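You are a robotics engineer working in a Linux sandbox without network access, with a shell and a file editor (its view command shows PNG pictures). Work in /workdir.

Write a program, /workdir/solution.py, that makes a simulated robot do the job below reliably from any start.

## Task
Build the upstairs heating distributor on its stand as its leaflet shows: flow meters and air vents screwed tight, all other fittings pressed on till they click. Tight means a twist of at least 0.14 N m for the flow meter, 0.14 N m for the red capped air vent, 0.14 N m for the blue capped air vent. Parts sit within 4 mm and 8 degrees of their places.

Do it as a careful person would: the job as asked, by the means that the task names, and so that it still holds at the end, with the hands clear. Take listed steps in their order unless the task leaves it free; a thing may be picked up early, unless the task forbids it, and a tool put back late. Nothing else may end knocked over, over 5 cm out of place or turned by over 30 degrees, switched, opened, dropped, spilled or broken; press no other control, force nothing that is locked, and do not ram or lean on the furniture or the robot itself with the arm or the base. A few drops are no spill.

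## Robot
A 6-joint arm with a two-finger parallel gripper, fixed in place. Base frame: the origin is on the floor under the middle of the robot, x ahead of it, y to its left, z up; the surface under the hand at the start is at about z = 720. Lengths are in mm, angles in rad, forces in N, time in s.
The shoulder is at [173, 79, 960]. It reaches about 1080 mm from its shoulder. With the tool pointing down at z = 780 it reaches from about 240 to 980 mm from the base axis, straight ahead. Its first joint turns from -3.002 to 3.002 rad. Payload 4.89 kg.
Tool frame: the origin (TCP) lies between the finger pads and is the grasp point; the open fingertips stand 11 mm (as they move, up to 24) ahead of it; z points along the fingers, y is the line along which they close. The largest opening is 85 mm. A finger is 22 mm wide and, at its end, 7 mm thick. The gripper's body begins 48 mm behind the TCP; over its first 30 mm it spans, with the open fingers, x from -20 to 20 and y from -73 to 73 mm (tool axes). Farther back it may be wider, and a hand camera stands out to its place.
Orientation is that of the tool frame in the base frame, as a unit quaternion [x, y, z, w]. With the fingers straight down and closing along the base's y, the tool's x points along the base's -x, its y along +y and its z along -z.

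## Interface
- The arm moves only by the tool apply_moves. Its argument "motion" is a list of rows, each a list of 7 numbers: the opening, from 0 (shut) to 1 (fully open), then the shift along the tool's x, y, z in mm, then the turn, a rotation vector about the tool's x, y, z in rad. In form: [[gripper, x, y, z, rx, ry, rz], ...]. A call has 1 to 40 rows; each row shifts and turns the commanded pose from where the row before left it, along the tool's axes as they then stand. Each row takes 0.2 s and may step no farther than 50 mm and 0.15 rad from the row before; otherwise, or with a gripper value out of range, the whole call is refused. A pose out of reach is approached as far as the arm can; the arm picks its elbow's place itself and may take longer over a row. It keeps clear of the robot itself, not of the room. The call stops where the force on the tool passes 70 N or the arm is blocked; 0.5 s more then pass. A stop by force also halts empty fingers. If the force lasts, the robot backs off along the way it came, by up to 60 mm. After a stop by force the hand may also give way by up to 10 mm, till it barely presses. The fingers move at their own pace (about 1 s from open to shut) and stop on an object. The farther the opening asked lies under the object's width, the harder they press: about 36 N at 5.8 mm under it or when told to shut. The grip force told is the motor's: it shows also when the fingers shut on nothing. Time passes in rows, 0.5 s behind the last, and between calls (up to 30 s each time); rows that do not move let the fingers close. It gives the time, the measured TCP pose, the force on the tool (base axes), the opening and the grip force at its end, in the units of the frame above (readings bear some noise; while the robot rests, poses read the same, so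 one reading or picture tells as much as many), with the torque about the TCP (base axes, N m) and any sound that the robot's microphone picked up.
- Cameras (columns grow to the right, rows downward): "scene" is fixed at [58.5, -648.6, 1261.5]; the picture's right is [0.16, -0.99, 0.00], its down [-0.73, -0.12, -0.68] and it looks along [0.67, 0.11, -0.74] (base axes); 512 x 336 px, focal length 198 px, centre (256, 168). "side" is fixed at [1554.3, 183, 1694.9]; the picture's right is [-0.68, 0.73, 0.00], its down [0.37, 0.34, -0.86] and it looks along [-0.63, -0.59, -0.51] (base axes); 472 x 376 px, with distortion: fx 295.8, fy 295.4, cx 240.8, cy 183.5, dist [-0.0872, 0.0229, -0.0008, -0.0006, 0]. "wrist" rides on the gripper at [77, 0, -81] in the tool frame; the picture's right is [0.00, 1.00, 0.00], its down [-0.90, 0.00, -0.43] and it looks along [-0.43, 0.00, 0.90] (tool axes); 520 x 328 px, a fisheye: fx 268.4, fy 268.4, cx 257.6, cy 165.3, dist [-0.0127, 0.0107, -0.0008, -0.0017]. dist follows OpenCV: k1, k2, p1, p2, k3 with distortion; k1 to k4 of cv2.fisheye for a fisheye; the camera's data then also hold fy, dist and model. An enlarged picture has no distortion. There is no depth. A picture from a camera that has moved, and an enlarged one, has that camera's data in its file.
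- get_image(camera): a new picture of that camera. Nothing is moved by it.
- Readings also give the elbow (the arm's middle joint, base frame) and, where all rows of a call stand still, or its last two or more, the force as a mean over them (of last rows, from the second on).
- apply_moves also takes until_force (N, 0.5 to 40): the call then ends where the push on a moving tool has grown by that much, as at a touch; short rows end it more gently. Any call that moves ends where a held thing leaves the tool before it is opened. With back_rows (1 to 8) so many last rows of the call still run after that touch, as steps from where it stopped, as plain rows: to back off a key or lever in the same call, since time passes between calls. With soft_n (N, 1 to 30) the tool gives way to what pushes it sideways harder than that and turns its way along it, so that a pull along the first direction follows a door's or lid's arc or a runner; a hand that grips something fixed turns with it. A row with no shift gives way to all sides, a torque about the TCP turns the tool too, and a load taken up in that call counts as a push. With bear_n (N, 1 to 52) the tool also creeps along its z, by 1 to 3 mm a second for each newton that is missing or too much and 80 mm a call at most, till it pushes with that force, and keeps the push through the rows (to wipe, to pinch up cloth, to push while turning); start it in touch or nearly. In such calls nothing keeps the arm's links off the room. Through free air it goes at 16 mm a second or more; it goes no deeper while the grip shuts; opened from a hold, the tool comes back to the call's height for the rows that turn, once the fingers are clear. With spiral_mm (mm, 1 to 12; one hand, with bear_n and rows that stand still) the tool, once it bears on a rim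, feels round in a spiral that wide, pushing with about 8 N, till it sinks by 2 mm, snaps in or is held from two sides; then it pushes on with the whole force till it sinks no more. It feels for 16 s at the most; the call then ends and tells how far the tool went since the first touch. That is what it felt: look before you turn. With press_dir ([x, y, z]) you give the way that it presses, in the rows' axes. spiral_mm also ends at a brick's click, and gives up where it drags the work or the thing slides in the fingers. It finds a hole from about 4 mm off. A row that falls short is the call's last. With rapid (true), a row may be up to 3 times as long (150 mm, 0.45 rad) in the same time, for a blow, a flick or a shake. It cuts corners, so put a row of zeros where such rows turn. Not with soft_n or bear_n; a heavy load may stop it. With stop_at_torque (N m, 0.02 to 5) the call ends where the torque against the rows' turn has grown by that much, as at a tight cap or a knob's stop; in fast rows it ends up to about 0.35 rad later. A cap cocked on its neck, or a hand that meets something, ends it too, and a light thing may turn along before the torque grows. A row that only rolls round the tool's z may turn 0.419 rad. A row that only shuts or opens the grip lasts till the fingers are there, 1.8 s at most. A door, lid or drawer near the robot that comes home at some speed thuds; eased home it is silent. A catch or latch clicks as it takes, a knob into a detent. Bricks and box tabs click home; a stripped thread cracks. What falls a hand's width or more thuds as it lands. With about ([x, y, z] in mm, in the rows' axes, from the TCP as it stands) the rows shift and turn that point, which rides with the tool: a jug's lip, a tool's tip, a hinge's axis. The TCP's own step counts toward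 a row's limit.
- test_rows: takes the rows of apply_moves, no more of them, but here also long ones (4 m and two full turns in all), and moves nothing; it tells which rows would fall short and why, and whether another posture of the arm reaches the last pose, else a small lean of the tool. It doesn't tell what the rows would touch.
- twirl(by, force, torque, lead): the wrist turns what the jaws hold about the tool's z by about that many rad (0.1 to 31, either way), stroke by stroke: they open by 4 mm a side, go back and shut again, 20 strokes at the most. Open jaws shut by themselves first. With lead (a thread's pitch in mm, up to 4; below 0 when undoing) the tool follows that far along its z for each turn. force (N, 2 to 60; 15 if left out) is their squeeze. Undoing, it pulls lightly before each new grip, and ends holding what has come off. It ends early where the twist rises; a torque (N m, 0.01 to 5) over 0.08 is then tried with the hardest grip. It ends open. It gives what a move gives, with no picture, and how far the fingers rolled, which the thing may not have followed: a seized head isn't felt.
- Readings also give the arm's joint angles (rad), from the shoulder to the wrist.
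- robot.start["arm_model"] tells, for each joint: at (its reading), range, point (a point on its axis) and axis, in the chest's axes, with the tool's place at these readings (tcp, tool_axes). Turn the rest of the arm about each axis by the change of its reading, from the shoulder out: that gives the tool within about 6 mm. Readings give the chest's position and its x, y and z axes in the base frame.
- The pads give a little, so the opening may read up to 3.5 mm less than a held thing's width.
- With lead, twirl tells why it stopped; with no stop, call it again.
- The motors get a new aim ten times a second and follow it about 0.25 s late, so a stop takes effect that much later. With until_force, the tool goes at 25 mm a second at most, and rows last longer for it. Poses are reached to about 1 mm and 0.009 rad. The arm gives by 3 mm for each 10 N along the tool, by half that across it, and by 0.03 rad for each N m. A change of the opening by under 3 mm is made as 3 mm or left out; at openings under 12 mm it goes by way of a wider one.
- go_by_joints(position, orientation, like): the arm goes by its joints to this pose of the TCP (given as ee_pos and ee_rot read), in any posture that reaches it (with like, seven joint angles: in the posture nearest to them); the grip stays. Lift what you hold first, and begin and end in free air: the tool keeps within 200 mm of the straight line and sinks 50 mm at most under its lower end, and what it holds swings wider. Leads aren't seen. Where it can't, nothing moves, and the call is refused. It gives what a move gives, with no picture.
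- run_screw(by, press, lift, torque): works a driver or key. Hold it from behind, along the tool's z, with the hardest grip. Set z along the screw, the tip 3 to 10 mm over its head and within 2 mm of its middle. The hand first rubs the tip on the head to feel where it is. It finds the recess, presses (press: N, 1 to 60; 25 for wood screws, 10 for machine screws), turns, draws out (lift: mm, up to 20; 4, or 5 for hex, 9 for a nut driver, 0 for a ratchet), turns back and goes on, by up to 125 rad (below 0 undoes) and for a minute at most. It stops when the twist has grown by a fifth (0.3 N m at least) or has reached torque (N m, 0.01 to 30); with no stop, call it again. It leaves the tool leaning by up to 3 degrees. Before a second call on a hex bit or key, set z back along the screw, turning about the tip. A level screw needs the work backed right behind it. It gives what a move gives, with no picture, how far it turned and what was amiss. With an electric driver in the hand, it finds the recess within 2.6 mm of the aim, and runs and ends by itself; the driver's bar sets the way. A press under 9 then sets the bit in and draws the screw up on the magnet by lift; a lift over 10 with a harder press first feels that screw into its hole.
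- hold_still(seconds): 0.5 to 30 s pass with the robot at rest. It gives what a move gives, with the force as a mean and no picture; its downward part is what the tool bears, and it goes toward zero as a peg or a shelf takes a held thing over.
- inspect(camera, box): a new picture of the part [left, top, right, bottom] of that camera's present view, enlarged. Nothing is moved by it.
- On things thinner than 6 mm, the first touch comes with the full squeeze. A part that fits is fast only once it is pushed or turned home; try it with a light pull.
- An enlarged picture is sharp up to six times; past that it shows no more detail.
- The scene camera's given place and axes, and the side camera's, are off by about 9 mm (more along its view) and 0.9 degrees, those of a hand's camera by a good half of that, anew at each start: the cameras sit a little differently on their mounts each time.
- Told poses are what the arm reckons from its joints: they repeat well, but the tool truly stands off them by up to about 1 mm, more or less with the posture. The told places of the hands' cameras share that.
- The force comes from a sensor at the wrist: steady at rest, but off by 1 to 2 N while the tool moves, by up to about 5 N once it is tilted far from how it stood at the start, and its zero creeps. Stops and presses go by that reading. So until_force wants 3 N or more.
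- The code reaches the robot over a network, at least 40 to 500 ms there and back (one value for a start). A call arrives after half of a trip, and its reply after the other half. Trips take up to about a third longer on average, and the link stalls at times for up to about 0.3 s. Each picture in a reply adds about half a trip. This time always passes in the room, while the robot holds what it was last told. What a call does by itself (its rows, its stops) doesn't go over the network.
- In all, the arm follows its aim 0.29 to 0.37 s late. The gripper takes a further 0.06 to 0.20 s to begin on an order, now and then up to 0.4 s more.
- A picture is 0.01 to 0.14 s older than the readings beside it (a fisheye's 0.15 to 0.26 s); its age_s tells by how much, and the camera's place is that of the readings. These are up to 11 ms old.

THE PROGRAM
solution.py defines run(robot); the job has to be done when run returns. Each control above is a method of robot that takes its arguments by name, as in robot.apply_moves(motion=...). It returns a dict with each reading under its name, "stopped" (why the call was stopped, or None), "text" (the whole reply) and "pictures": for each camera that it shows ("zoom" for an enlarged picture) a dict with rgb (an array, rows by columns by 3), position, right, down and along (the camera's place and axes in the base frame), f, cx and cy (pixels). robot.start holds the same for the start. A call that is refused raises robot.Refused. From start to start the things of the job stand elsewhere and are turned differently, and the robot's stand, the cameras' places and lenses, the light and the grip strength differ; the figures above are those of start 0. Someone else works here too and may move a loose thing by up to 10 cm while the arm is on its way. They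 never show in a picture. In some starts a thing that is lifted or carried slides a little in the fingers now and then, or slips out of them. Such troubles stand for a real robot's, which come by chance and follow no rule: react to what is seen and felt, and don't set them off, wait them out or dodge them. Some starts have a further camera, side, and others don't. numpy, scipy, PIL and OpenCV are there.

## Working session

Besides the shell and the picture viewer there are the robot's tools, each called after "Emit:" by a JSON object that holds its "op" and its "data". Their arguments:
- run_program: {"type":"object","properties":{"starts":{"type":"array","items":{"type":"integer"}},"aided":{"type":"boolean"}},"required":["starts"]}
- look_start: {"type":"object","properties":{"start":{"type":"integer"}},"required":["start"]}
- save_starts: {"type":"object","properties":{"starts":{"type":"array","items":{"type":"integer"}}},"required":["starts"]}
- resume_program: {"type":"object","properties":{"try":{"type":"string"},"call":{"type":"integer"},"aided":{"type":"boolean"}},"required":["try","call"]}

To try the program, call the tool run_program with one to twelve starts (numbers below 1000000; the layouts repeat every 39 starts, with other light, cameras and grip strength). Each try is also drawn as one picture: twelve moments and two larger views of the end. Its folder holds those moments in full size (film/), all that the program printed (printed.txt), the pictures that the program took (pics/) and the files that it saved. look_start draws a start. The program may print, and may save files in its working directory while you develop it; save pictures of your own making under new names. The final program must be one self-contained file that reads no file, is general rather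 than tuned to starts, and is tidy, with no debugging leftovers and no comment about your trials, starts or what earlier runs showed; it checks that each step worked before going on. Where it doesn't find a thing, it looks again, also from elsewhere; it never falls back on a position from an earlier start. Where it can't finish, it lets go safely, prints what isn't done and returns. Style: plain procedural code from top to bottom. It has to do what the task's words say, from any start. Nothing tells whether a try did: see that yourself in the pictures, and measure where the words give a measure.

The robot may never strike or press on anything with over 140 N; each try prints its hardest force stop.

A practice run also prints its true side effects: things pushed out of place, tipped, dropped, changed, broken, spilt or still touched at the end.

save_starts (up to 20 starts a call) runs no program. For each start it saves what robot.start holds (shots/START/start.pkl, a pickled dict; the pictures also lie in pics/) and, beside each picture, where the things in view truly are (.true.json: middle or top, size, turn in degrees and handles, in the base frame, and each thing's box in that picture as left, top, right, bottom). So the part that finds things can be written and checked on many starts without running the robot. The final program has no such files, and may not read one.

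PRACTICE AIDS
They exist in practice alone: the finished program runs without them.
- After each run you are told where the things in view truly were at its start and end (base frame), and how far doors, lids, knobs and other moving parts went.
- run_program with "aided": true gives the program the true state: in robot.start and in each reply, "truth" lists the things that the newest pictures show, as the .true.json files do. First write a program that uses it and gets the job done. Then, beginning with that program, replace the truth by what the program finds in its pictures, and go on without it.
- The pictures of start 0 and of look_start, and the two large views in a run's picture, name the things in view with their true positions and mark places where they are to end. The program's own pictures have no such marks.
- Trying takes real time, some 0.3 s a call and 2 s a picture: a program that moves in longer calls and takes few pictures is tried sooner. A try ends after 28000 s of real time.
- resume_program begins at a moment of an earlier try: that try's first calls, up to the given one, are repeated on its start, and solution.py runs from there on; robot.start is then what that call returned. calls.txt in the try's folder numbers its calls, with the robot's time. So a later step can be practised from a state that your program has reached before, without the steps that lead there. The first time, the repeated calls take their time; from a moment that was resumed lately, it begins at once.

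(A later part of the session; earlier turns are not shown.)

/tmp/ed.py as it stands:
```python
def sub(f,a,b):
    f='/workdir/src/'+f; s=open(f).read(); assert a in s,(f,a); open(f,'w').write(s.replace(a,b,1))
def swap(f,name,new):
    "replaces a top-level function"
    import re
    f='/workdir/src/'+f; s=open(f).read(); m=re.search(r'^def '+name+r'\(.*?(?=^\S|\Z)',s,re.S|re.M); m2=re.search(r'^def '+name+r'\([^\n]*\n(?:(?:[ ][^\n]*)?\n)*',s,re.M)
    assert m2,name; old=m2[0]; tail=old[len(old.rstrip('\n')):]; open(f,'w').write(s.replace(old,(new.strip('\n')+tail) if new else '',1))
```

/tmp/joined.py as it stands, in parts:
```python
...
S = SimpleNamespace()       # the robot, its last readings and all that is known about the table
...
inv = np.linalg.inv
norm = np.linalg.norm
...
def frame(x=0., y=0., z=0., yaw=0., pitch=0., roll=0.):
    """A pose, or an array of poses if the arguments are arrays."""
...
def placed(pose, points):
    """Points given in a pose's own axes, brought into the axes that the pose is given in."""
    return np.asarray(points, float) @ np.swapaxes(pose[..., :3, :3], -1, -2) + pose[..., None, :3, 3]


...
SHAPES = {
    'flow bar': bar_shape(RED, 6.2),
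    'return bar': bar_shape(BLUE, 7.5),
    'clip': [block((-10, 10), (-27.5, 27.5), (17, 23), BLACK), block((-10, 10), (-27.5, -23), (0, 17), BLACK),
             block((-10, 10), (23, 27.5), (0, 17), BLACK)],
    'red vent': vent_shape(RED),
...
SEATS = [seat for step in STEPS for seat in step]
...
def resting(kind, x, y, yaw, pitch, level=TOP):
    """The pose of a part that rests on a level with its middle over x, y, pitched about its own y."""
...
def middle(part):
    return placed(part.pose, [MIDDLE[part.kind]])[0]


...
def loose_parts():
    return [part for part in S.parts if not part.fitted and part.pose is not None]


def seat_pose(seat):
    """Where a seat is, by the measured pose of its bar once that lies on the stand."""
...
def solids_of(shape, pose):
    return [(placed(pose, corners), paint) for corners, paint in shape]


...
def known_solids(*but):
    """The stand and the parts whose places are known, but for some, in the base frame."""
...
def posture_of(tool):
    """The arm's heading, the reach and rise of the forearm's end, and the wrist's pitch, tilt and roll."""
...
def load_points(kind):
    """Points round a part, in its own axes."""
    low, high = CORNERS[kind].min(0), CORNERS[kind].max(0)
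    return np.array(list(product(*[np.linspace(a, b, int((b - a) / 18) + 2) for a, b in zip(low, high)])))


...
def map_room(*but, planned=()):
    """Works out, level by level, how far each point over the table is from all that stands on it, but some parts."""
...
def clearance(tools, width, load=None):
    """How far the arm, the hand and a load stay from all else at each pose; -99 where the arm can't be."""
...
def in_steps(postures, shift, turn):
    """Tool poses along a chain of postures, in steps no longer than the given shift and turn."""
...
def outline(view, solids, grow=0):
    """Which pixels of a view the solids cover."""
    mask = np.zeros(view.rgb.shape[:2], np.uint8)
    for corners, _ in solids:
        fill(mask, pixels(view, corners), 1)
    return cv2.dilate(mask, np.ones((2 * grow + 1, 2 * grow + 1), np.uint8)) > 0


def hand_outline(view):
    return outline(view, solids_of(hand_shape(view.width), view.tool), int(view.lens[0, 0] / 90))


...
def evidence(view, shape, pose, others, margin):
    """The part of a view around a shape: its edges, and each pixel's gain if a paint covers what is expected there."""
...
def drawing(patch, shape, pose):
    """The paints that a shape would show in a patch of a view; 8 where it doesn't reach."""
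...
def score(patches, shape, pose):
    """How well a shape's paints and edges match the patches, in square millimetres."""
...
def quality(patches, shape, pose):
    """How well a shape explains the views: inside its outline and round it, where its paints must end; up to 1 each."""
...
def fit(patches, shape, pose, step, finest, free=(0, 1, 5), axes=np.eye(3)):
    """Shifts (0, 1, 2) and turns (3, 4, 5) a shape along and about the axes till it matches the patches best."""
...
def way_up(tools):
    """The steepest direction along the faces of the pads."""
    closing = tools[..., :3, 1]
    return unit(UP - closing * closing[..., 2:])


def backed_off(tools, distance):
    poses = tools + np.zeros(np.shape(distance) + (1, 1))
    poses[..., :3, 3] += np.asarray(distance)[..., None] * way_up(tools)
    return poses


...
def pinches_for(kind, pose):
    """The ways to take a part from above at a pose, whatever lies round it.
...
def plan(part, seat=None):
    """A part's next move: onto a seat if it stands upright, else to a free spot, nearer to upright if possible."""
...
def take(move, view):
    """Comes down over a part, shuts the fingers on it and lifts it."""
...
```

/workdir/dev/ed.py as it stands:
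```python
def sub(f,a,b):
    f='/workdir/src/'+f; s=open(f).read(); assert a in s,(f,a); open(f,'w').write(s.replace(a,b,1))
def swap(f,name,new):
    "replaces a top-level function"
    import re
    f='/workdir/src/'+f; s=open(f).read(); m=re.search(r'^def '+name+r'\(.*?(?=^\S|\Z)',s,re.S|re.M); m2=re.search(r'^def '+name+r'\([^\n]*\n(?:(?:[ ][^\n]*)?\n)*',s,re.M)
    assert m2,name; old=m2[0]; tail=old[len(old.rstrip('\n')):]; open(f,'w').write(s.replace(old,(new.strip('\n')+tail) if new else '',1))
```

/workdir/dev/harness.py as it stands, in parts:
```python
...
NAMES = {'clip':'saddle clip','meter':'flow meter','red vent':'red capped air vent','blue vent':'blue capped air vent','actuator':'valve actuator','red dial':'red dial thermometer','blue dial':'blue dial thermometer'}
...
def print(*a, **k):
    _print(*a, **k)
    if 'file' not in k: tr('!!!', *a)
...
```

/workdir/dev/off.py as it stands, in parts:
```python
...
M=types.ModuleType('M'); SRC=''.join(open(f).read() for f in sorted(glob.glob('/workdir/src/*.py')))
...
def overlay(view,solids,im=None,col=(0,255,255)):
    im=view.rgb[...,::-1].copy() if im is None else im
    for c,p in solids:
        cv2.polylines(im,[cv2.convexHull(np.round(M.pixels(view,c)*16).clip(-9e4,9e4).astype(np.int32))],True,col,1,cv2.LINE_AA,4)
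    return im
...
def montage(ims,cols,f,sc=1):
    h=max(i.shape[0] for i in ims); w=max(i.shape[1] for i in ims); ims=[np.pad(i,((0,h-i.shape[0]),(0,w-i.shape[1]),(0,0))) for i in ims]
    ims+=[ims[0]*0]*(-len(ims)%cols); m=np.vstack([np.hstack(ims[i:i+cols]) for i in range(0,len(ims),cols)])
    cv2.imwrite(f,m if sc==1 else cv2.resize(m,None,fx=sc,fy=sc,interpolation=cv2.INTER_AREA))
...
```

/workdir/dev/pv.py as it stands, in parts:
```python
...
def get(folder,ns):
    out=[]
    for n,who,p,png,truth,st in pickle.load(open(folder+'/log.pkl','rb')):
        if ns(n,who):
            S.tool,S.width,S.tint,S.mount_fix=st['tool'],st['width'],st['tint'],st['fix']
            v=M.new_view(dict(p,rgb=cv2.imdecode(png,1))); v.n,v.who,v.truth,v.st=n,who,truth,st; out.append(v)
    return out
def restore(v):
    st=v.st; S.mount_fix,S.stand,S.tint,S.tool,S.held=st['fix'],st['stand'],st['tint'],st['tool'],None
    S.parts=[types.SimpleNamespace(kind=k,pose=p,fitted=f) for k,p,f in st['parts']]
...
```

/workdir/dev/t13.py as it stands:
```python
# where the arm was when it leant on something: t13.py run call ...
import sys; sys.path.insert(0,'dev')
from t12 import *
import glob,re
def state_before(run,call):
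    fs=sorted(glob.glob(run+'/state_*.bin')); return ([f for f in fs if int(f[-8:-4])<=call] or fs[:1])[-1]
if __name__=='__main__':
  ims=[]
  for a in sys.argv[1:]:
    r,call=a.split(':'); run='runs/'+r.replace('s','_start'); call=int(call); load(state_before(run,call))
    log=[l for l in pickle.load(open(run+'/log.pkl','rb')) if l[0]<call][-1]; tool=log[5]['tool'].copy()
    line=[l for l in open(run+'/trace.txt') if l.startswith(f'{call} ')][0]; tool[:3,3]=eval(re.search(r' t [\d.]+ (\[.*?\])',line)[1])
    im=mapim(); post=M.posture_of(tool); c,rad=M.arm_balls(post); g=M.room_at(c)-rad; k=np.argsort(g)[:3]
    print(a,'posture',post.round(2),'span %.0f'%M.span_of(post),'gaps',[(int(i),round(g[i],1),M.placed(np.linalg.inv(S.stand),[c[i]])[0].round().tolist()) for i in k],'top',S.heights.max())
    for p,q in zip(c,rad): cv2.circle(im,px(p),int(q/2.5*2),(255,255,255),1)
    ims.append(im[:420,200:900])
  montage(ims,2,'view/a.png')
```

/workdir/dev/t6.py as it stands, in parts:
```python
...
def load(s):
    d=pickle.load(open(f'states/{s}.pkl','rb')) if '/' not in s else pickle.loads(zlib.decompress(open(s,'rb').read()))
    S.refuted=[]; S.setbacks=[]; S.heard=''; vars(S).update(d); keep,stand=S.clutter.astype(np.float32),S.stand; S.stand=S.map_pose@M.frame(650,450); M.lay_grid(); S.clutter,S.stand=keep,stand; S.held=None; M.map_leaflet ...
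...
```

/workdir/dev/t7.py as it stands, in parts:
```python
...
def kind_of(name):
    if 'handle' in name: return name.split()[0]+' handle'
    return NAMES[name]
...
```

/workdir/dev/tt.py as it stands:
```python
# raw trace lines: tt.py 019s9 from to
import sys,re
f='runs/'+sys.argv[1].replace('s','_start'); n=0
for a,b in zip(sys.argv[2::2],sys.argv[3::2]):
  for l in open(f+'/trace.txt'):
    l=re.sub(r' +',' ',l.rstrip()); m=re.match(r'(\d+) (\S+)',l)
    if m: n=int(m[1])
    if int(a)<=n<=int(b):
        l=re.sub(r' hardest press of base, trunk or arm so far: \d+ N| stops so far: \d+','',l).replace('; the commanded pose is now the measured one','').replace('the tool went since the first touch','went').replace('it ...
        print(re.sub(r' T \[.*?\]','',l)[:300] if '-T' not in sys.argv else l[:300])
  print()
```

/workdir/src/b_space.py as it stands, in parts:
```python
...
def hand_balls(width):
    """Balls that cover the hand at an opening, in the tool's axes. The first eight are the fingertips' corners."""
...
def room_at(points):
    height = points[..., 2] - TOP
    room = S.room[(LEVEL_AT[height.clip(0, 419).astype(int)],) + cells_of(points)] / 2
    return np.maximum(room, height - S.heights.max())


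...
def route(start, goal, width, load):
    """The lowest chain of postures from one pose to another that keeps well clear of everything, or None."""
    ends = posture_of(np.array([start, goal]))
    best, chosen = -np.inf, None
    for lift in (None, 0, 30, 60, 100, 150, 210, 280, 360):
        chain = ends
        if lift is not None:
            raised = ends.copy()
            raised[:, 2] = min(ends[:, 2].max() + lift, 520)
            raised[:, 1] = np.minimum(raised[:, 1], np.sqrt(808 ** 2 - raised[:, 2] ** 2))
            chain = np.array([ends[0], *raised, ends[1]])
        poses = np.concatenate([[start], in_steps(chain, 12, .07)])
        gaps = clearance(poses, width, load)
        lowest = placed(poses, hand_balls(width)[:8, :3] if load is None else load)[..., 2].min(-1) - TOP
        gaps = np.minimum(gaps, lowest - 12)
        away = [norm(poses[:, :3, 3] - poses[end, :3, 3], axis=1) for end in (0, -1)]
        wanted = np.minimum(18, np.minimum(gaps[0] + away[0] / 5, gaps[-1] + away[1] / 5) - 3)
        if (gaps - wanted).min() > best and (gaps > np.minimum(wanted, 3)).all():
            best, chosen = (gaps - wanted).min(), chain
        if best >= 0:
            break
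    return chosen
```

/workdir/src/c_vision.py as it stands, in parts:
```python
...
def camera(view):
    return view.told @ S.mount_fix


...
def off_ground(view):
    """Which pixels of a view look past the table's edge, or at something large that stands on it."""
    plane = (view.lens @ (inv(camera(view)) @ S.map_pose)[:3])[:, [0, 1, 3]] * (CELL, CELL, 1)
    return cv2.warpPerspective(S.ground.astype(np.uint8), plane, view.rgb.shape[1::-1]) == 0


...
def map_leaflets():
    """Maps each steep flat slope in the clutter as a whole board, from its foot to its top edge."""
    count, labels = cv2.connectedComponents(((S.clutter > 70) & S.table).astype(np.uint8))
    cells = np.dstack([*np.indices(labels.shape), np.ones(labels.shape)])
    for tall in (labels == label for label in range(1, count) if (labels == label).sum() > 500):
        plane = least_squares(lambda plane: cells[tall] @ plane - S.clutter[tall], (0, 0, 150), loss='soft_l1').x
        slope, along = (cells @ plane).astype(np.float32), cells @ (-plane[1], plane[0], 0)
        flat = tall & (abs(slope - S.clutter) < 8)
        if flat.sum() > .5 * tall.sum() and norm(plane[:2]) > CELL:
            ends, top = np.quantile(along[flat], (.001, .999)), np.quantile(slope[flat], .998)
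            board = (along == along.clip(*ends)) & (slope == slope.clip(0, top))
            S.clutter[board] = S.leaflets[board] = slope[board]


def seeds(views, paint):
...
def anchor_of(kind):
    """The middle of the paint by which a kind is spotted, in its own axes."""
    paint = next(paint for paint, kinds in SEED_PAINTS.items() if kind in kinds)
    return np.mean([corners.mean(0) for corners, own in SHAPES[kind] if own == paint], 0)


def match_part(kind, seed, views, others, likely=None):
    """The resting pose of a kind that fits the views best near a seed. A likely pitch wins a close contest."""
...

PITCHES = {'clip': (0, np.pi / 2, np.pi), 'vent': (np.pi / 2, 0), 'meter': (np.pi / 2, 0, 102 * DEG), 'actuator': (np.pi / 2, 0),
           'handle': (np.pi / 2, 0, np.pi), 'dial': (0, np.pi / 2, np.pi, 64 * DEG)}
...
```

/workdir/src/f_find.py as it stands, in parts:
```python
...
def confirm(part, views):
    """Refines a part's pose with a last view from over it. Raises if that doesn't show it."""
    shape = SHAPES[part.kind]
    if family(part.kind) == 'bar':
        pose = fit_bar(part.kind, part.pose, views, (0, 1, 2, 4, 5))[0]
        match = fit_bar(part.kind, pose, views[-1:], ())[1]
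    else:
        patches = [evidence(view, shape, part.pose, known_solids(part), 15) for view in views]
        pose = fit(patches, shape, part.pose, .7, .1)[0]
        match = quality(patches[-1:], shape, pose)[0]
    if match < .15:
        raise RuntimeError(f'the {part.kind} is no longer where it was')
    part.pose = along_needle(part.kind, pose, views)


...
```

```bash
cd /workdir && python dev/tt.py 031s92 44 58 | cut -c1-190; python dev/tt.py 031s84 541 553 | cut -c1-190; python dev/tt.py 031s82 58 70 | cut -c1-190
```

```text
44 recheck/look_at/travel 29 t 123.4 [435.9, -353.9, 802.8] F [-2.6, -1.6, -1.1] w 85.3
45 recheck/look_at/picture picture
 recheck True clip:  [ 4.1 -3.4 -0.5] yaw 150.0 vs -20 tilt 0 vs 180
--- move clip to spot cost 103.2 w 55 16 swing 165 from [-49.2 154. 11.5] to [190. 260. 23.]
46 clear_site/take/travel 19 t 130.8 [491.6, -203.5, 806.6] F [-0.4, 0.1, 0.0] w 71.1
47 clear_site/take/picture picture
48 clear_site/take/sweep 2 t 133.3 [489.8, -204.5, 796.8] F [-0.4, 0.2, -0.2] w 71.1
49 clear_site/take/lower 9 {uf: 7} t 136.8 [490.2, -204.7, 746.8] F [0.0, 0.5, 0.0] w 71.1
 above 0.3
50 clear_site/take/grip 1 t 139.2 [490.2, -204.7, 747.0] F [0.0, 0.1, -0.1] w 54.4
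51 clear_site/take/back_off 5 t 141.3 [490.0, -204.4, 807.0] F [-0.6, 0.2, -0.1] w 54.4
!!! Setback: there is no clear way for the arm.
52 clear_site/recover/back_off 5 t 143.6 [490.2, -204.3, 866.8] F [-0.9, 0.0, -0.2] w 54.4
!!! Setback: there is no clear way for the arm.
53 clear_site/recover/back_off 5 t 145.7 [489.8, -204.2, 926.7] F [-1.0, 0.6, -0.6] w 54.4
!!! Setback: there is no clear way for the arm.
54 clear_site/recover/back_off 5 t 147.8 [489.8, -204.2, 986.8] F [-0.6, -0.1, -0.6] w 54.4
55 clear_site/recover/lower 40 {uf: 5} t 159.2 [491.1, -204.6, 746.8] F [-0.5, 0.3, 0.5] w 54.4 STOP
 above 26.8
56 recover/let_go/grip 1 t 160.8 [491.2, -204.6, 746.8] F [-0.6, 0.7, 0.3] w 64.3
57 recover/let_go/back_off 5 t 162.8 [490.7, -204.6, 807.0] F [-1.1, 0.1, -0.2] w 64.9
=== checkpoint 57 flow bar cpu 50 wall 392
58 recheck/look_at/travel 10 t 167.4 [753.6, -366.1, 902.0] F [-0.1, 0.3, 0.2] w 85.3

541 recheck/look_at/travel 40 t 1752.8 [694.0, -162.8, 1198.4] F [-0.5, 0.0, 0.2] w 85.0
542 recheck/look_at/travel 11 t 1755.7 [699.9, -164.3, 844.3] F [-0.1, -0.1, 0.3] w 85.0
543 recheck/look_at/picture picture
 recheck True actuator:  [ 0.6 -0. -0.8] yaw -140.0 vs 20 tilt 0 vs 0
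--- move actuator final cost 0.0 w 40 16 swing 0 from [270.2 81.1 25.8] to [ 75.8 -44.7 63.5]
544 take/travel 1 t 1758.6 [692.8, -169.2, 818.9] F [-0.3, -0.2, 0.4] w 56.6
545 take/picture picture
546 take/sweep 1 t 1760.2 [693.1, -169.2, 809.0] F [-0.3, 0.1, 0.4] w 56.6
547 take/lower 9 {uf: 7} t 1763.3 [692.7, -169.0, 758.6] F [0.2, -0.1, 0.4] w 56.6
 above -1.0
548 take/grip 1 t 1765.4 [692.8, -169.0, 758.7] F [0.1, -0.4, 0.5] w 39.8
549 take/back_off 5 t 1767.1 [692.8, -169.2, 819.0] F [-0.1, 0.2, -0.8] w 39.8
!!! Setback: there is no clear way for the arm.
550 recover/back_off 5 t 1769.1 [693.5, -169.2, 879.0] F [-0.2, -0.2, -0.6] w 39.8
551 set_down/bring/travel 2 t 1770.2 [692.6, -169.4, 788.0] F [-0.5, 0.1, -0.2] w 39.8
552 recover/set_down/lower 12 {uf: 4} t 1773.2 [692.6, -169.2, 758.7] F [0.1, -0.4, 0.1] w 39.8 STOP
 above -0.0
553 set_down/let_go/grip 1 t 1774.6 [692.6, -169.2, 758.7] F [0.0, 0.0, 0.0] w 50.3

58 recheck/look_at/picture picture
 recheck True red handle: no truth
--- move red handle to spot cost 16.9 w 54 16 swing 45 from [-266.5 21.1 9.5] to [-330. 100. 0.]
59 clear_site/take/travel 4 t 162.2 [674.2, -0.4, 805.4] F [-1.4, 1.0, -2.4] w 70.4
60 clear_site/take/picture picture
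61 clear_site/take/sweep 1 t 163.9 [674.1, -0.7, 795.1] F [-0.4, 0.7, -3.0] w 70.4
62 clear_site/take/lower 9 {uf: 7} t 167.1 [674.0, -0.7, 744.5] F [-0.8, 1.6, -3.0] w 70.4
 above -0.8
63 clear_site/take/grip 1 t 169.3 [673.9, -0.8, 744.6] F [-0.5, 1.5, -2.5] w 54.0
64 clear_site/take/back_off 5 t 171.0 [673.8, -0.7, 804.2] F [-0.2, 0.4, -3.2] w 54.0
65 set_down/bring/travel 19 t 175.9 [752.8, 92.9, 780.5] F [-1.1, 0.2, 1.2] w 54.0
66 clear_site/set_down/lower 12 {uf: 4} t 177.3 [753.2, 93.1, 773.2] F [-0.9, 0.7, 2.1] w 54.0 STOP
 above 22.4
67 clear_site/set_down/lower 11 {uf: 8} t 178.5 [753.2, 93.3, 772.6] F [-1.1, 0.0, 0.8] w 54.0 STOP
 above 21.8
!!! Setback: something lies where the red handle was to go.
68 clear_site/recover/back_off 5 t 180.3 [752.7, 93.2, 832.6] F [-0.4, -0.2, 0.4] w 54.0
69 set_down/bring/travel 18 t 184.7 [673.4, -0.6, 774.5] F [-0.6, 0.5, -3.3] w 54.0
70 recover/set_down/lower 12 {uf: 4} t 187.8 [674.1, -1.0, 744.5] F [-0.7, -0.1, -2.6] w 54.0 STOP
 above -0.1
```

```bash
cd /workdir && cat > dev/t21.py <<'EOF'
import sys; sys.path.insert(0,'dev')
from t13 import *
from pv import get
def at(run,call):
    load(state_before(run,call)); l=[l for l in pickle.load(open(run+'/log.pkl','rb')) if l[0]<=call][-1]; st=l[5]
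    for p,(k,pose,f) in zip(S.parts,st['parts']): p.pose,p.fitted=pose,f
    S.aim=S.tool=st['tool']; return st
def explain(start,goal,width,ld):
    ends=M.posture_of(np.array([start,goal])); print(ends)
    for lift in (None,0,30,60,100,150,210,280,360):
        chain=ends
        if lift is not None:
            raised=ends.copy(); raised[:,2]=min(ends[:,2].max()+lift,520); raised[:,1]=np.minimum(raised[:,1],np.sqrt(808**2-raised[:,2]**2)); chain=np.array([ends[0],*raised,ends[1]])
        poses=np.concatenate([[start],M.in_steps(chain,12,.07)]); gaps=M.clearance(poses,width,ld)
        away=[np.linalg.norm(poses[:,:3,3]-poses[e,:3,3],axis=1) for e in (0,-1)]
        wanted=np.minimum(18,np.minimum(gaps[0]+away[0]/5,gaps[-1]+away[1]/5)-3); i=(gaps-np.minimum(wanted,3)).argmin()
        print(lift,gaps[0],gaps[-1],i,len(poses),gaps[i],wanted[i].round(),M.posture_of(poses[i]),M.placed(np.linalg.inv(S.stand),[poses[i,:3,3]]))
if __name__=='__main__':
  for run,call,kind,where,seat in (('runs/031_start84',545,'actuator',(270,81),15),('runs/031_start92',47,'clip',(-49,154),None)):
    at(run,call); p=min((p for p in M.loose_parts() if p.kind==kind),key=lambda p:np.linalg.norm(sp(M.middle(p))-where))
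    m=M.plan(p,M.seat_pose(M.SEATS[seat]) if seat else None); print(m.cost,m.grasp.swing/M.DEG,sp(m.goal[:3,3]))
    start=M.backed_off(p.pose@m.grasp.pose,60); S.held,S.hold=p,np.linalg.inv(m.grasp.held); M.map_room(); goal=M.backed_off(m.goal@m.grasp.held,30)
    explain(start,goal,m.grasp.width,M.placed(S.hold,M.load_points(kind)))
EOF
python dev/t21.py
```

```text
0.0044732956672990706 0.0 [ 76. -45.]
[[ -0.47 541.73 101.64   0.    -0.     1.8 ]
 [ -0.79 593.03 135.14   0.    -0.     1.83]]
None 52.0 2.5 12 22 -10.5 18.0 [ -0.65 571.04 120.78  -0.    -0.     1.82] [[165.99   1.86 118.78]]
0 52.0 2.5 14 25 -2.5 18.0 [ -0.64 569.94 135.14  -0.    -0.     1.82] [[170.25   4.49 133.14]]
30 52.0 2.5 17 30 0.0 18.0 [ -0.64 569.94 165.14  -0.    -0.     1.82] [[170.25   4.49 163.14]]
60 52.0 2.5 32 35 2.5 4.0 [ -0.79 593.03 155.14  -0.    -0.     1.83] [[ 75.81 -44.67 153.14]]
100 52.0 2.5 39 42 2.5 4.0 [ -0.79 593.03 157.36  -0.    -0.     1.83] [[ 75.81 -44.67 155.36]]
150 52.0 2.5 47 50 3.0 4.0 [ -0.79 593.03 158.22  -0.    -0.     1.83] [[ 75.81 -44.67 156.22]]
210 52.0 2.5 57 60 3.0 4.0 [ -0.79 593.03 158.48  -0.    -0.     1.83] [[ 75.81 -44.67 156.48]]
280 52.0 2.5 69 72 3.0 4.0 [ -0.79 593.03 158.48  -0.    -0.     1.83] [[ 75.81 -44.67 156.48]]
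360 52.0 2.5 82 85 3.0 4.0 [ -0.79 593.03 158.37  -0.    -0.     1.83] [[ 75.81 -44.67 156.37]]
103.48014677902185 157.5 [190. 260.]
[[ -0.66 461.33 105.96   0.38  -0.12  -0.29]
 [ -0.12 513.81  76.14   0.38  -0.11  -0.28]]
None 29.0 14.0 20 25 -18.0 18.0 [ -0.21 505.06  81.11   0.38  -0.11  -0.28] [[158.34 228.09  60.74]]
0 29.0 14.0 21 29 -7.5 18.0 [ -0.21 505.06 105.96   0.38  -0.11  -0.28] [[158.34 228.09  85.59]]
30 29.0 14.0 17 33 -4.0 18.0 [ -0.35 491.94 135.96   0.38  -0.12  -0.28] [[ 99.21 193.49 115.64]]
60 29.0 14.0 21 39 2.5 18.0 [ -0.32 494.13 165.96   0.38  -0.12  -0.28] [[109.28 198.64 145.63]]
100 29.0 14.0 41 45 14.0 18.0 [ -0.12 513.81 111.54   0.38  -0.11  -0.28] [[195.7  256.05  91.15]]
150 29.0 14.0 49 53 14.0 18.0 [ -0.12 513.81 112.1    0.38  -0.11  -0.28] [[195.7  256.05  91.71]]
210 29.0 14.0 59 63 14.0 18.0 [ -0.12 513.81 112.11   0.38  -0.11  -0.28] [[195.7  256.05  91.72]]
280 29.0 14.0 71 75 14.0 18.0 [ -0.12 513.81 111.89   0.38  -0.11  -0.28] [[195.7  256.05  91.49]]
360 29.0 14.0 85 89 14.0 18.0 [ -0.12 513.81 111.58   0.38  -0.11  -0.28] [[195.7  256.05  91.18]]
```

```bash
cd /workdir && python dev/pv.py 031s92:45,47 031s86:57,59 031s87:114,116,519,521 031s90:119,121 031s94:388,390 -o c=4 s=.68
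```

```text
(no output)
```

View /workdir/view/a.png

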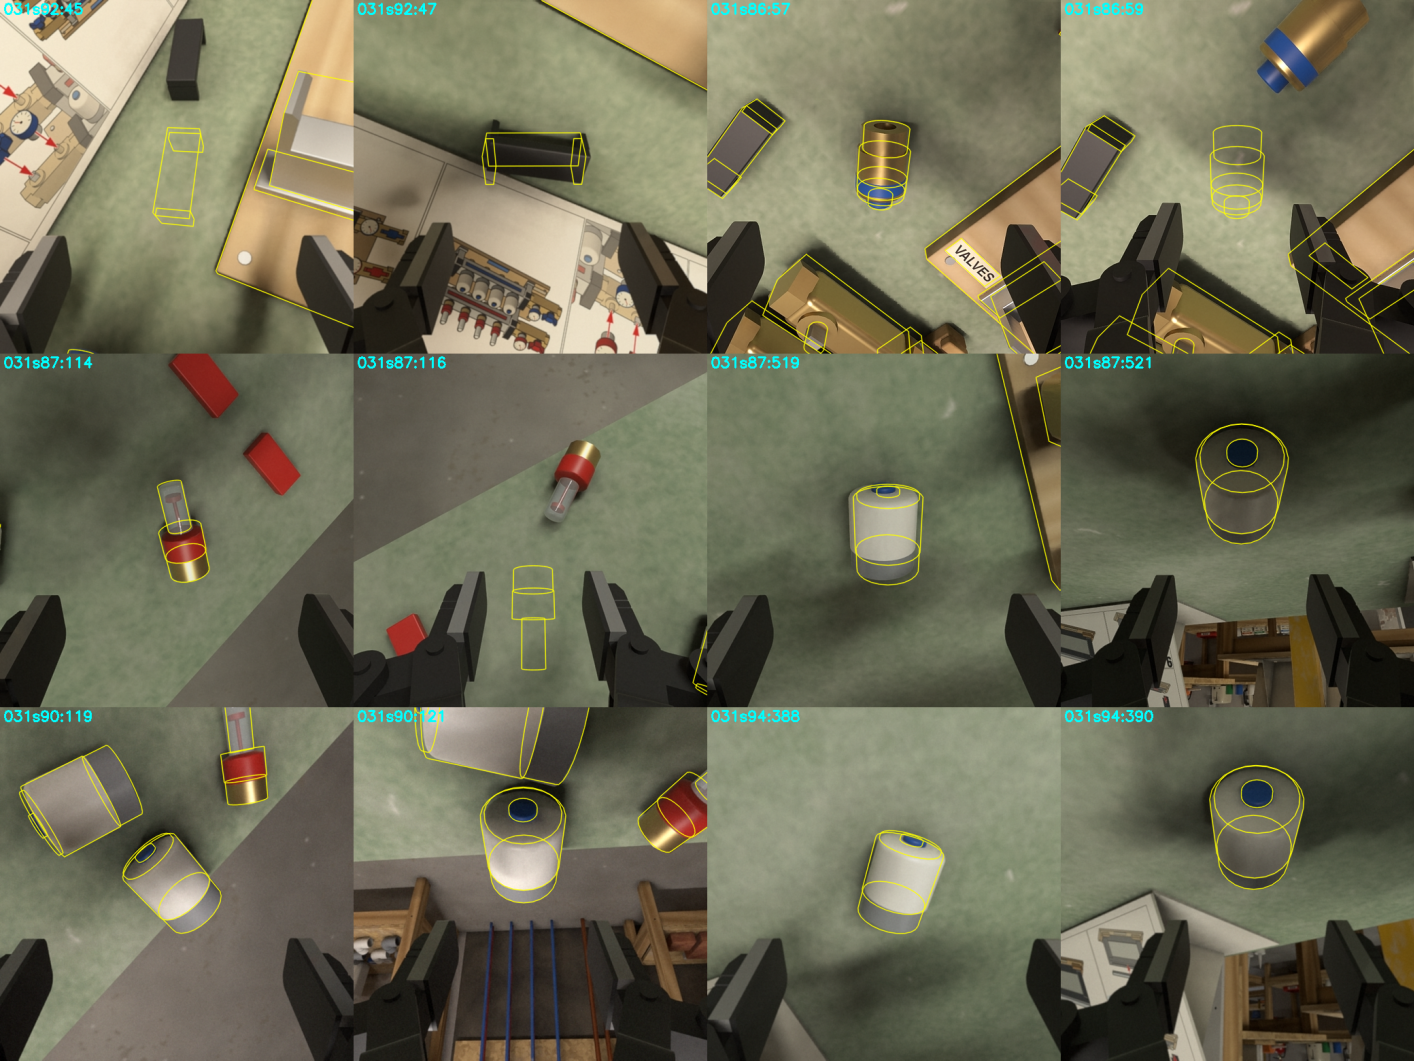

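```bash
cd /workdir && cat > dev/t22.py <<'EOF'
# "still there" measures on logged take pictures
import sys; sys.path.insert(0,'dev')
from t13 import *
from pv import get,restore
rows=[]
for run in sys.argv[1:]:
    fs=sorted(glob.glob(run+'/state_*.bin')); load(fs[0])
    for v in get(run,lambda n,w:w.endswith('take/picture')):
        restore(v); aim=v.tool[:3,3]-60*M.way_up(v.tool); p=min(M.loose_parts(),key=lambda p:np.linalg.norm(M.middle(p)-aim))
        if 'bar' in p.kind: continue
        shape=M.SHAPES[p.kind]; res=[]
        for pose in (p.pose,M.frame(*55*v.tool[:3,0]*(1,1,0)/np.linalg.norm(v.tool[:2,0]))@p.pose):
            patch=M.evidence(v,shape,pose,M.known_solids(p),15); pose=M.fit([patch],shape,pose,.7,.3)[0]
            inside=M.outline(v,M.solids_of(shape,pose))&~M.hand_outline(v)
            res+=[M.quality([patch],shape,pose)[0],v.paints[...,M.GREEN][inside].mean()/100 if inside.any() else 1,M.score([patch],shape,pose)]
        rows.append(res)
        if res[0]<.25 or res[1]>.35: print(run[9:],v.n,p.kind,np.round(res[:3],2))
rows=np.array(rows); print(len(rows)); print(np.quantile(rows,[.01,.05,.25,.5,.75,.95,.99],axis=0))
EOF
(python dev/t22.py runs/031_start{79,82,84,86,87} > /tmp/o1.txt 2>&1 & python dev/t22.py runs/031_start{88,89,90,92,93,94} > /tmp/o2.txt 2>&1; wait); cat /tmp/o1.txt /tmp/o2.txt
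```

```text
start86 59 blue vent [  -0.85    0.79 -732.97]
start87 116 meter [   -1.       1.   -1483.44]
start87 521 actuator [ -0.1    0.45 173.06]
202
[[   -0.09     0.     176.92    -1.       0.   -2160.28]
 [    0.51     0.     631.58    -1.       0.03 -1614.64]
 [    0.76     0.03  1061.46    -1.       0.35 -1052.  ]
 [    0.82     0.06  1315.95    -0.81     0.81  -690.29]
 [    0.87     0.1   1616.29    -0.08     1.     -54.83]
 [    0.96     0.2   2109.94     0.06     1.      71.82]
 [    0.98     0.44  2360.87     0.67     1.     322.07]]
start90 121 actuator [  0.16   0.08 664.92]
start90 126 actuator [  0.23   0.08 828.76]
start92 93 actuator [  0.22   0.26 813.63]
start93 513 actuator [  0.17   0.32 676.84]
start94 390 actuator [  0.13   0.37 673.01]
start94 395 actuator [  0.1    0.38 610.48]
start94 400 actuator [  0.18   0.33 753.88]
start94 491 actuator [  0.18   0.32 675.81]
start94 649 actuator [  0.2    0.12 507.97]
start94 681 actuator [  0.09   0.33 359.28]
start94 702 actuator [  0.04   0.3  237.05]
start94 707 actuator [  0.1    0.35 410.15]
219
[[    0.1      0.     427.61    -1.       0.   -2031.42]
 [    0.23     0.     599.37    -1.       0.03 -1701.48]
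 [    0.73     0.05   950.94    -1.       0.52 -1209.78]
 [    0.8      0.07  1209.36    -0.9      0.88  -779.36]
 [    0.85     0.11  1492.96    -0.26     1.    -176.  ]
 [    0.95     0.26  1909.35     0.06     1.      46.4 ]
 [    0.98     0.35  2361.54     0.46     1.     284.04]]
```

```bash
cd /workdir && python - <<'EOF'
import sys; sys.path.insert(0,'dev')
from ed import *
sub('f_find.py','''    if match < .15:
        raise RuntimeError(f'the {part.kind} is no longer where it was')''','''    if match < -.15:
        raise RuntimeError(f'the {part.kind} is no longer where it was')''')
sub('b_space.py','''        if (gaps - wanted).min() > best and (gaps > np.minimum(wanted, 3)).all():''','''        least = np.clip(min(gaps[0], gaps[-1]) - 2, -3, 3)
        if (gaps - wanted).min() > best and (gaps > np.minimum(wanted, least)).all():''')
sub('c_vision.py',"""'actuator': (np.pi / 2, 0),""","""'actuator': (np.pi / 2, 0, np.pi),""")
EOF
cat > dev/t23.py <<'EOF'
import sys; sys.path.insert(0,'dev')
from t21 import *
for run,call,kind,where in (('runs/031_start90',69,'meter',(124,98)),('runs/031_start93',47,'actuator',(130,145))):
    at(run,call+2); p=min((p for p in M.loose_parts() if p.kind==kind),key=lambda p:np.linalg.norm(sp(M.middle(p))-where))
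    if '90' in run:
        for b,y in zip(S.parts[:2],(-150,-213)): b.pose=S.stand@M.frame(0,y,12); b.fitted=False
    M.map_room(p); print(kind,sp(M.middle(p)),(np.linalg.inv(S.stand)@p.pose)[:3,2])
    gs=M.pinches_for(kind,p.pose)
    for w in {g.width for g in gs}:
        a=[g for g in gs if g.width==w]; T=p.pose@np.array([g.pose for g in a]); c=np.min([M.clearance(M.backed_off(T,h),w+9) for h in (0,15,35,60)],0)
        for i in np.argsort(-c)[:3]:
            hb=M.hand_balls(w+9); g=M.room_at(M.placed(T[i],hb[:,:3]))-hb[:,3]; print(w,c[i],'z',(np.linalg.inv(S.stand)@T[i])[:3,2],'x',(np.linalg.inv(S.stand)@T[i])[:3,0],'ball',hb[g.argmin()],g.min())
    m=M.plan(p); print(m and (m.cost,m.grasp.cost,m.grasp.width))
EOF
python dev/t23.py
```

```text
meter [123.  98.] [ 0.96 -0.28  0.  ]
26 -2.0 z [ 0.48 -0.14 -0.87] x [ 0.83 -0.24  0.5 ] ball [-2.5  21.5  19.23  4.  ] -2.0
26 -2.0 z [ 0.37 -0.11 -0.92] x [ 0.89 -0.26  0.38] ball [-2.5  21.5  19.23  4.  ] -2.0
26 -2.0 z [ 0.37 -0.11 -0.92] x [-0.89  0.26 -0.38] ball [  2.5  -21.5   19.23   4.  ] -2.0
58 -8.5 z [-0.04 -0.13 -0.99] x [ 0.27  0.95 -0.13] ball [ 85.   0. -88.  26.] -8.5
58 -8.5 z [-0.04 -0.13 -0.99] x [ 0.27  0.95 -0.13] ball [ 85.   0. -88.  26.] -8.5
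58 -9.0 z [ 0. -0. -1.] x [ 0.28  0.96 -0.  ] ball [-42.   0. -67.  15.] -9.0
None
actuator [128. 149.] [-0.34 -0.94  0.  ]
40 11.5 z [-0.42  0.29 -0.86] x [0.4  0.91 0.11] ball [ 10.5  -31.    20.77   0.  ] 11.5
40 10.0 z [-0.51  0.04 -0.86] x [-0.27 -0.96  0.11] ball [-10.5   31.    20.77   0.  ] 10.0
40 7.0 z [-0.47  0.17 -0.87] x [-0.34 -0.94 -0.  ] ball [ 85.   0. -88.  26.] 7.0
51.5 -8.5 z [-0.57  0.21 -0.79] x [ 0.75 -0.27 -0.61] ball [ -6.   -54.25 -30.1   10.5 ] -8.5
51.5 -8.5 z [-0.47  0.17 -0.87] x [ 0.81 -0.29 -0.5 ] ball [ -6.   -54.25 -30.1   10.5 ] -8.5
51.5 -8.5 z [-0.36  0.13 -0.92] x [ 0.87 -0.31 -0.38] ball [ -6.   -54.25 -30.1   10.5 ] -8.5
(np.float64(37.924102757667555), np.float64(6.327460230472298), 40)
```

```bash
cd /workdir && grep -E "^(45|52|537|550|586) |recheck True actuator" runs/031_start93/trace.txt | cut -c1-120 | head -8; python dev/pv.py 031s93:45,47,52,537 -o -p c=4 s=.68
```

```text
45 recheck/look_at/picture picture 
   recheck True actuator: truth-belief [ 5. -4.  0.] yaw 113.0 vs -65 tilt 91 vs 90
52 recheck/look_at/picture picture 
   recheck True actuator: truth-belief [-1.2 -2.   0. ] yaw 113.0 vs -82 tilt 91 vs 90
   recheck True actuator: truth-belief [0.4 0.1 0. ] yaw 51.0 vs 51 tilt 91 vs 90
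   recheck True actuator: truth-belief [-0.6 -0.5 -0.8] yaw 89.0 vs 28 tilt 0 vs 0
   recheck True actuator: truth-belief [-0.3  0.5  0. ] yaw -109.0 vs -109 tilt 91 vs 90
   recheck True actuator: truth-belief [-0.2  0.3 -0.8] yaw 60.0 vs 16 tilt 0 vs 0
```

View /workdir/view/a.png

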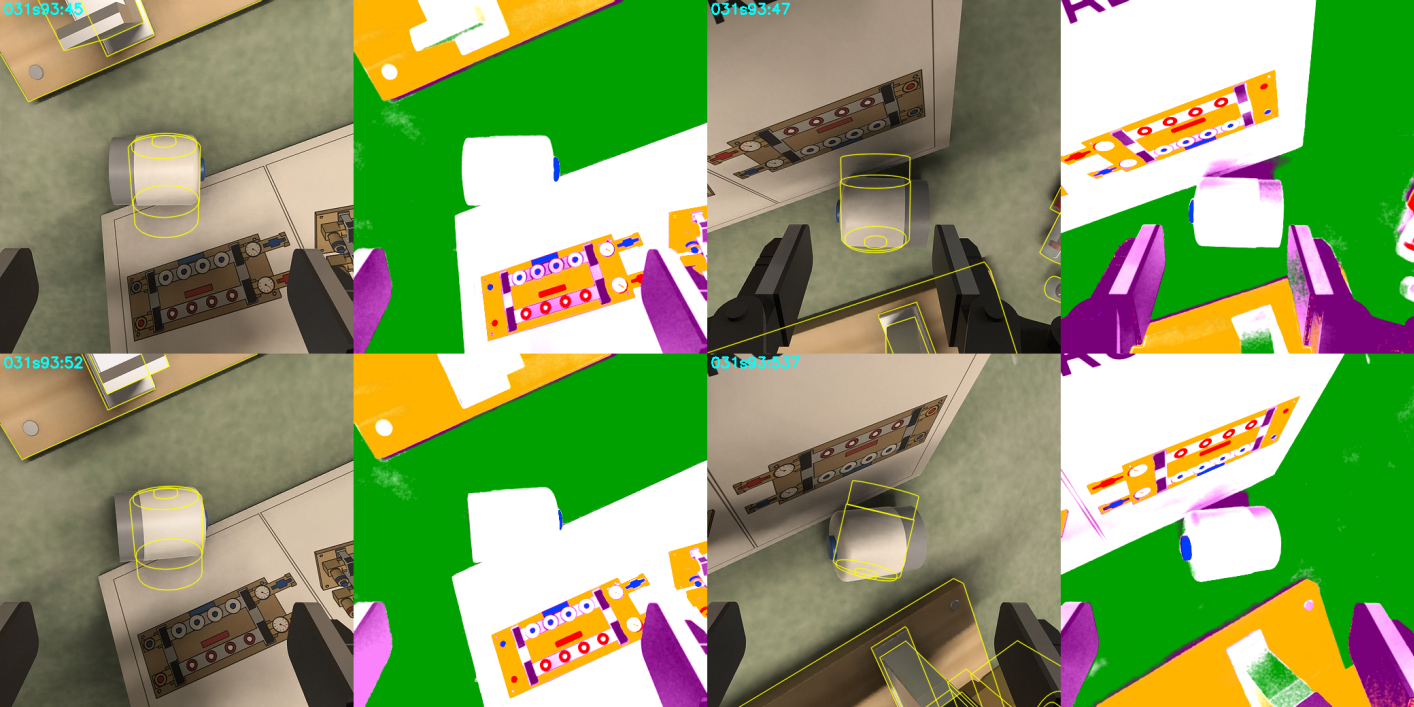

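```bash
cd /workdir && python - <<'EOF'
import sys; sys.path.insert(0,'dev')
from ed import *
sub('c_vision.py','''            S.clutter[board] = S.leaflets[board] = slope[board]
''','''            S.clutter[board] = S.leaflets[board] = slope[board]
            S.ground[board] = S.bare[board] = False
''')
EOF
cat > dev/t24.py <<'EOF'
# close matches on logged recheck pictures against the truth: t24.py 031s93[:calls] ...
import sys; sys.path.insert(0,'dev')
from t13 import *
from pv import get,restore
from t7 import kind_of
ims=[]; E=[]
for a in sys.argv[1:]:
    if a[0]=='-': continue
    r,_,ns=a.partition(':'); run='runs/'+r.replace('s','_start'); fs=sorted(glob.glob(run+'/state_*.bin')); load(fs[0]); ns=ns and [int(x) for x in ns.split(',')]
    for v in get(run,lambda n,w:n in ns if ns else 'recheck' in w):
        restore(v); C=M.camera(v); p=min(M.loose_parts(),key=lambda p:np.linalg.norm(np.cross(M.middle(p)-C[:3,3],C[:3,2])))
        if 'bar' in p.kind or M.middle(p)[2]>770: continue
        m=M.match_part(p.kind,M.placed(p.pose,[M.anchor_of(p.kind)])[0],[v],M.known_solids(p),np.arccos(p.pose[2,2].clip(-1,1)))
        tt=[x for x in v.truth if x['name'] in NAMES and kind_of(x['name'])==p.kind]
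        if not tt: continue
        x=min(tt,key=lambda x:np.linalg.norm(M.middle(m)-x['centre'])); e=np.linalg.norm(M.middle(m)-x['centre']); tilt=np.degrees(np.arccos(m.pose[2,2].clip(-1,1))); E.append(e)
        if ns or e>2.6 or abs(tilt-x['tilt'])>15 or m.trust<3:
            print(r,v.n,p.kind,'err %.1f'%e,'tilt %.0f/%d'%(tilt,x['tilt']),'trust %.2f'%m.trust,'moved %.0f'%np.linalg.norm(M.middle(m)-M.middle(p)),'yaw',x['yaw'],np.degrees(np.arctan2(*m.pose[1::-1,2])).round())
            im=overlay(v,M.solids_of(M.SHAPES[p.kind],m.pose)); im[M.off_ground(v)]//=2; cv2.putText(im,f'{r}:{v.n}',(5,20),0,.7,(255,255,0),2); ims.append(im)
print(len(E),np.median(E))
if ims and '-q' not in sys.argv: montage(ims[:12],4,'view/a.png',.6)
EOF
python dev/t24.py 031s93:45,52,537,550,586 031s92:45 031s94:467,565,578
```

```text
031s93 45 actuator err 6.4 tilt 90/91 trust 2.50 moved 0 yaw 113.0 -65.0
031s93 52 actuator err 2.6 tilt 90/91 trust 2.77 moved 6 yaw 113.0 -82.0
031s93 537 actuator err 6.8 tilt 90/91 trust 2.69 moved 5 yaw 115.0 -48.0
031s93 550 actuator err 0.7 tilt 90/91 trust 3.66 moved 0 yaw 117.0 -154.0
031s93 586 actuator err 2.3 tilt 90/91 trust 3.49 moved 3 yaw 117.0 -153.0
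031s92 45 clip err 5.4 tilt 180/0 trust 3.22 moved 92 yaw 150.0 160.0
031s94 467 actuator err 0.9 tilt 180/180 trust 3.30 moved 7 yaw -41.0 28.0
031s94 565 actuator err 1.9 tilt 0/180 trust 2.81 moved 2 yaw -41.0 0.0
031s94 578 actuator err 2.3 tilt 0/180 trust 2.94 moved 3 yaw -44.0 0.0
9 2.3158162209633946
```

View /workdir/view/a.png

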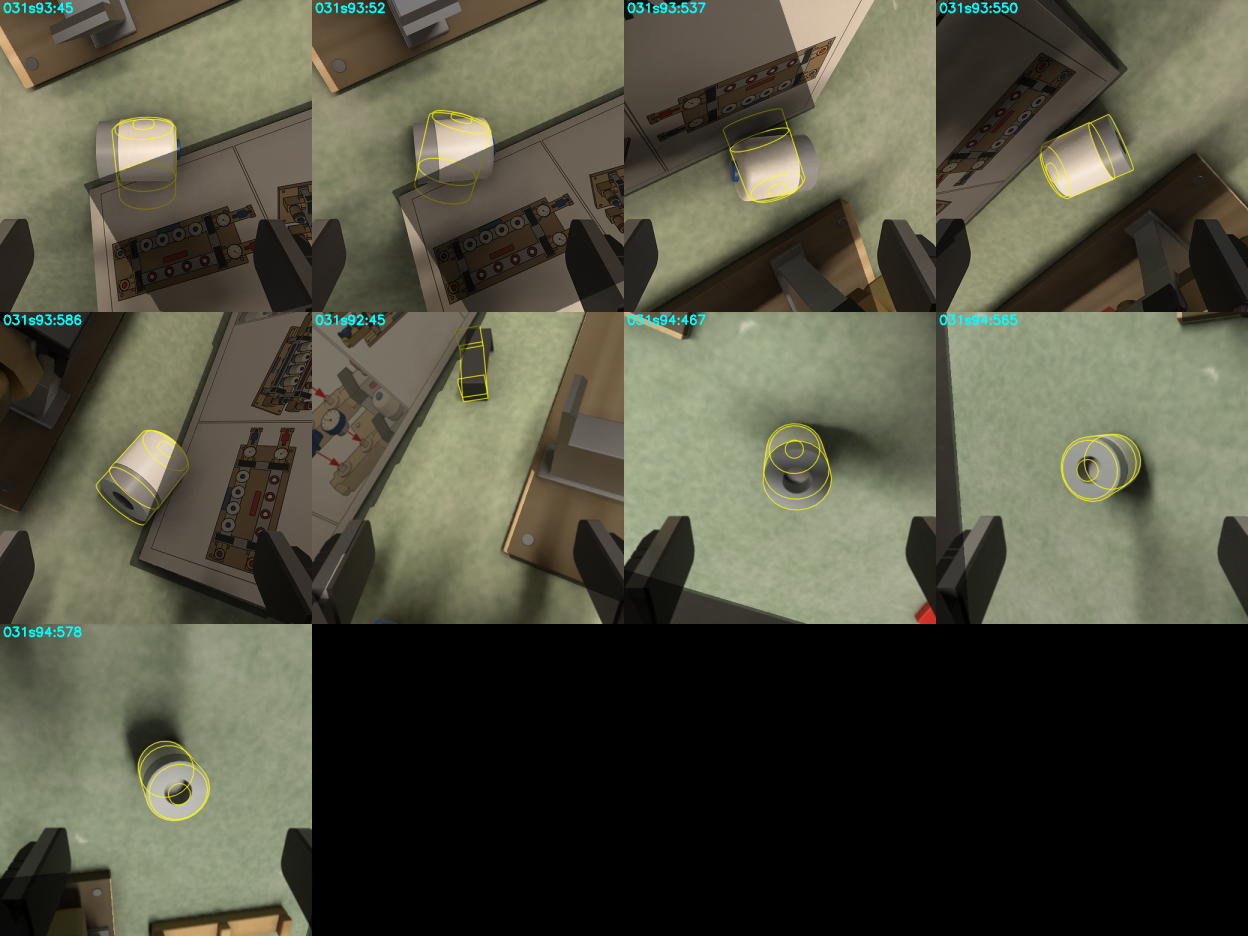

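```bash
cd /workdir && cat > dev/t25.py <<'EOF'
import sys; sys.path.insert(0,'dev')
from t13 import *
from pv import get,restore
run='runs/031_start93'; load(state_before(run,0)); ims=[]
for v in get(run,lambda n,w:n in (45,52,537)):
    restore(v); C=M.camera(v); p=min(M.loose_parts(),key=lambda p:np.linalg.norm(np.cross(M.middle(p)-C[:3,3],C[:3,2])))
    x=min((x for x in v.truth if 'actu' in x['name']),key=lambda x:np.linalg.norm(M.middle(p)-x['centre'])); shape=M.SHAPES['actuator']
    patch=[M.evidence(v,shape,M.resting('actuator',*x['centre'][:2],0,0),M.known_solids(p),40)]
    for yaw in (-155,-65,25,115):
        pose,val=M.fit(patch,shape,M.resting('actuator',*x['centre'][:2],yaw*M.DEG,np.pi/2),3,.3); M.EDGE=0; a=M.score(patch,shape,pose); M.EDGE=5
        img=M.drawing(patch[0],shape,pose); g=patch[0].gain.take(patch[0].cells+img)
        print(v.n,yaw,np.degrees(np.arctan2(*pose[1::-1,2])).round(),round(val),round(a),{k:(round((img==k).sum()/patch[0].scale**2),round(g[img==k].mean())) for k in (M.GREY,M.WHITE,M.BLUE) if (img==k).any()})
    ims+=[(v.paints[...,k]*2.5).astype(np.uint8)[...,None].repeat(3,2) for k in (M.GREY,M.WHITE)]
montage(ims,6,'view/a.png',.45)
EOF
python dev/t25.py
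```

```text
45 -155 -156.0 1439 1134 {5: (511, 64), 4: (1386, 58), 2: (18, 24)}
45 -65 -71.0 832 805 {5: (362, 0), 4: (1501, 55), 2: (76, -25)}
45 25 24.0 1114 893 {5: (530, 5), 4: (1357, 64), 2: (1, -47)}
45 115 -156.0 1445 1136 {5: (509, 65), 4: (1387, 58), 2: (18, 24)}
52 -155 -156.0 1212 968 {5: (546, 47), 4: (1321, 54)}
52 -65 -68.0 921 828 {5: (382, 0), 4: (1514, 56), 2: (72, -32)}
52 25 24.0 1069 870 {5: (478, 0), 4: (1399, 64), 2: (29, -92)}
52 115 114.0 513 469 {5: (845, 11), 4: (1144, 33)}
537 -155 -155.0 1595 1246 {5: (399, 55), 4: (1507, 66), 2: (67, 55)}
537 -65 -25.0 1205 1197 {5: (824, 39), 4: (1157, 76)}
537 25 25.0 1223 1063 {5: (803, 21), 4: (1167, 76)}
537 115 125.0 756 618 {5: (436, -89), 4: (1469, 70), 2: (54, -25)}
```

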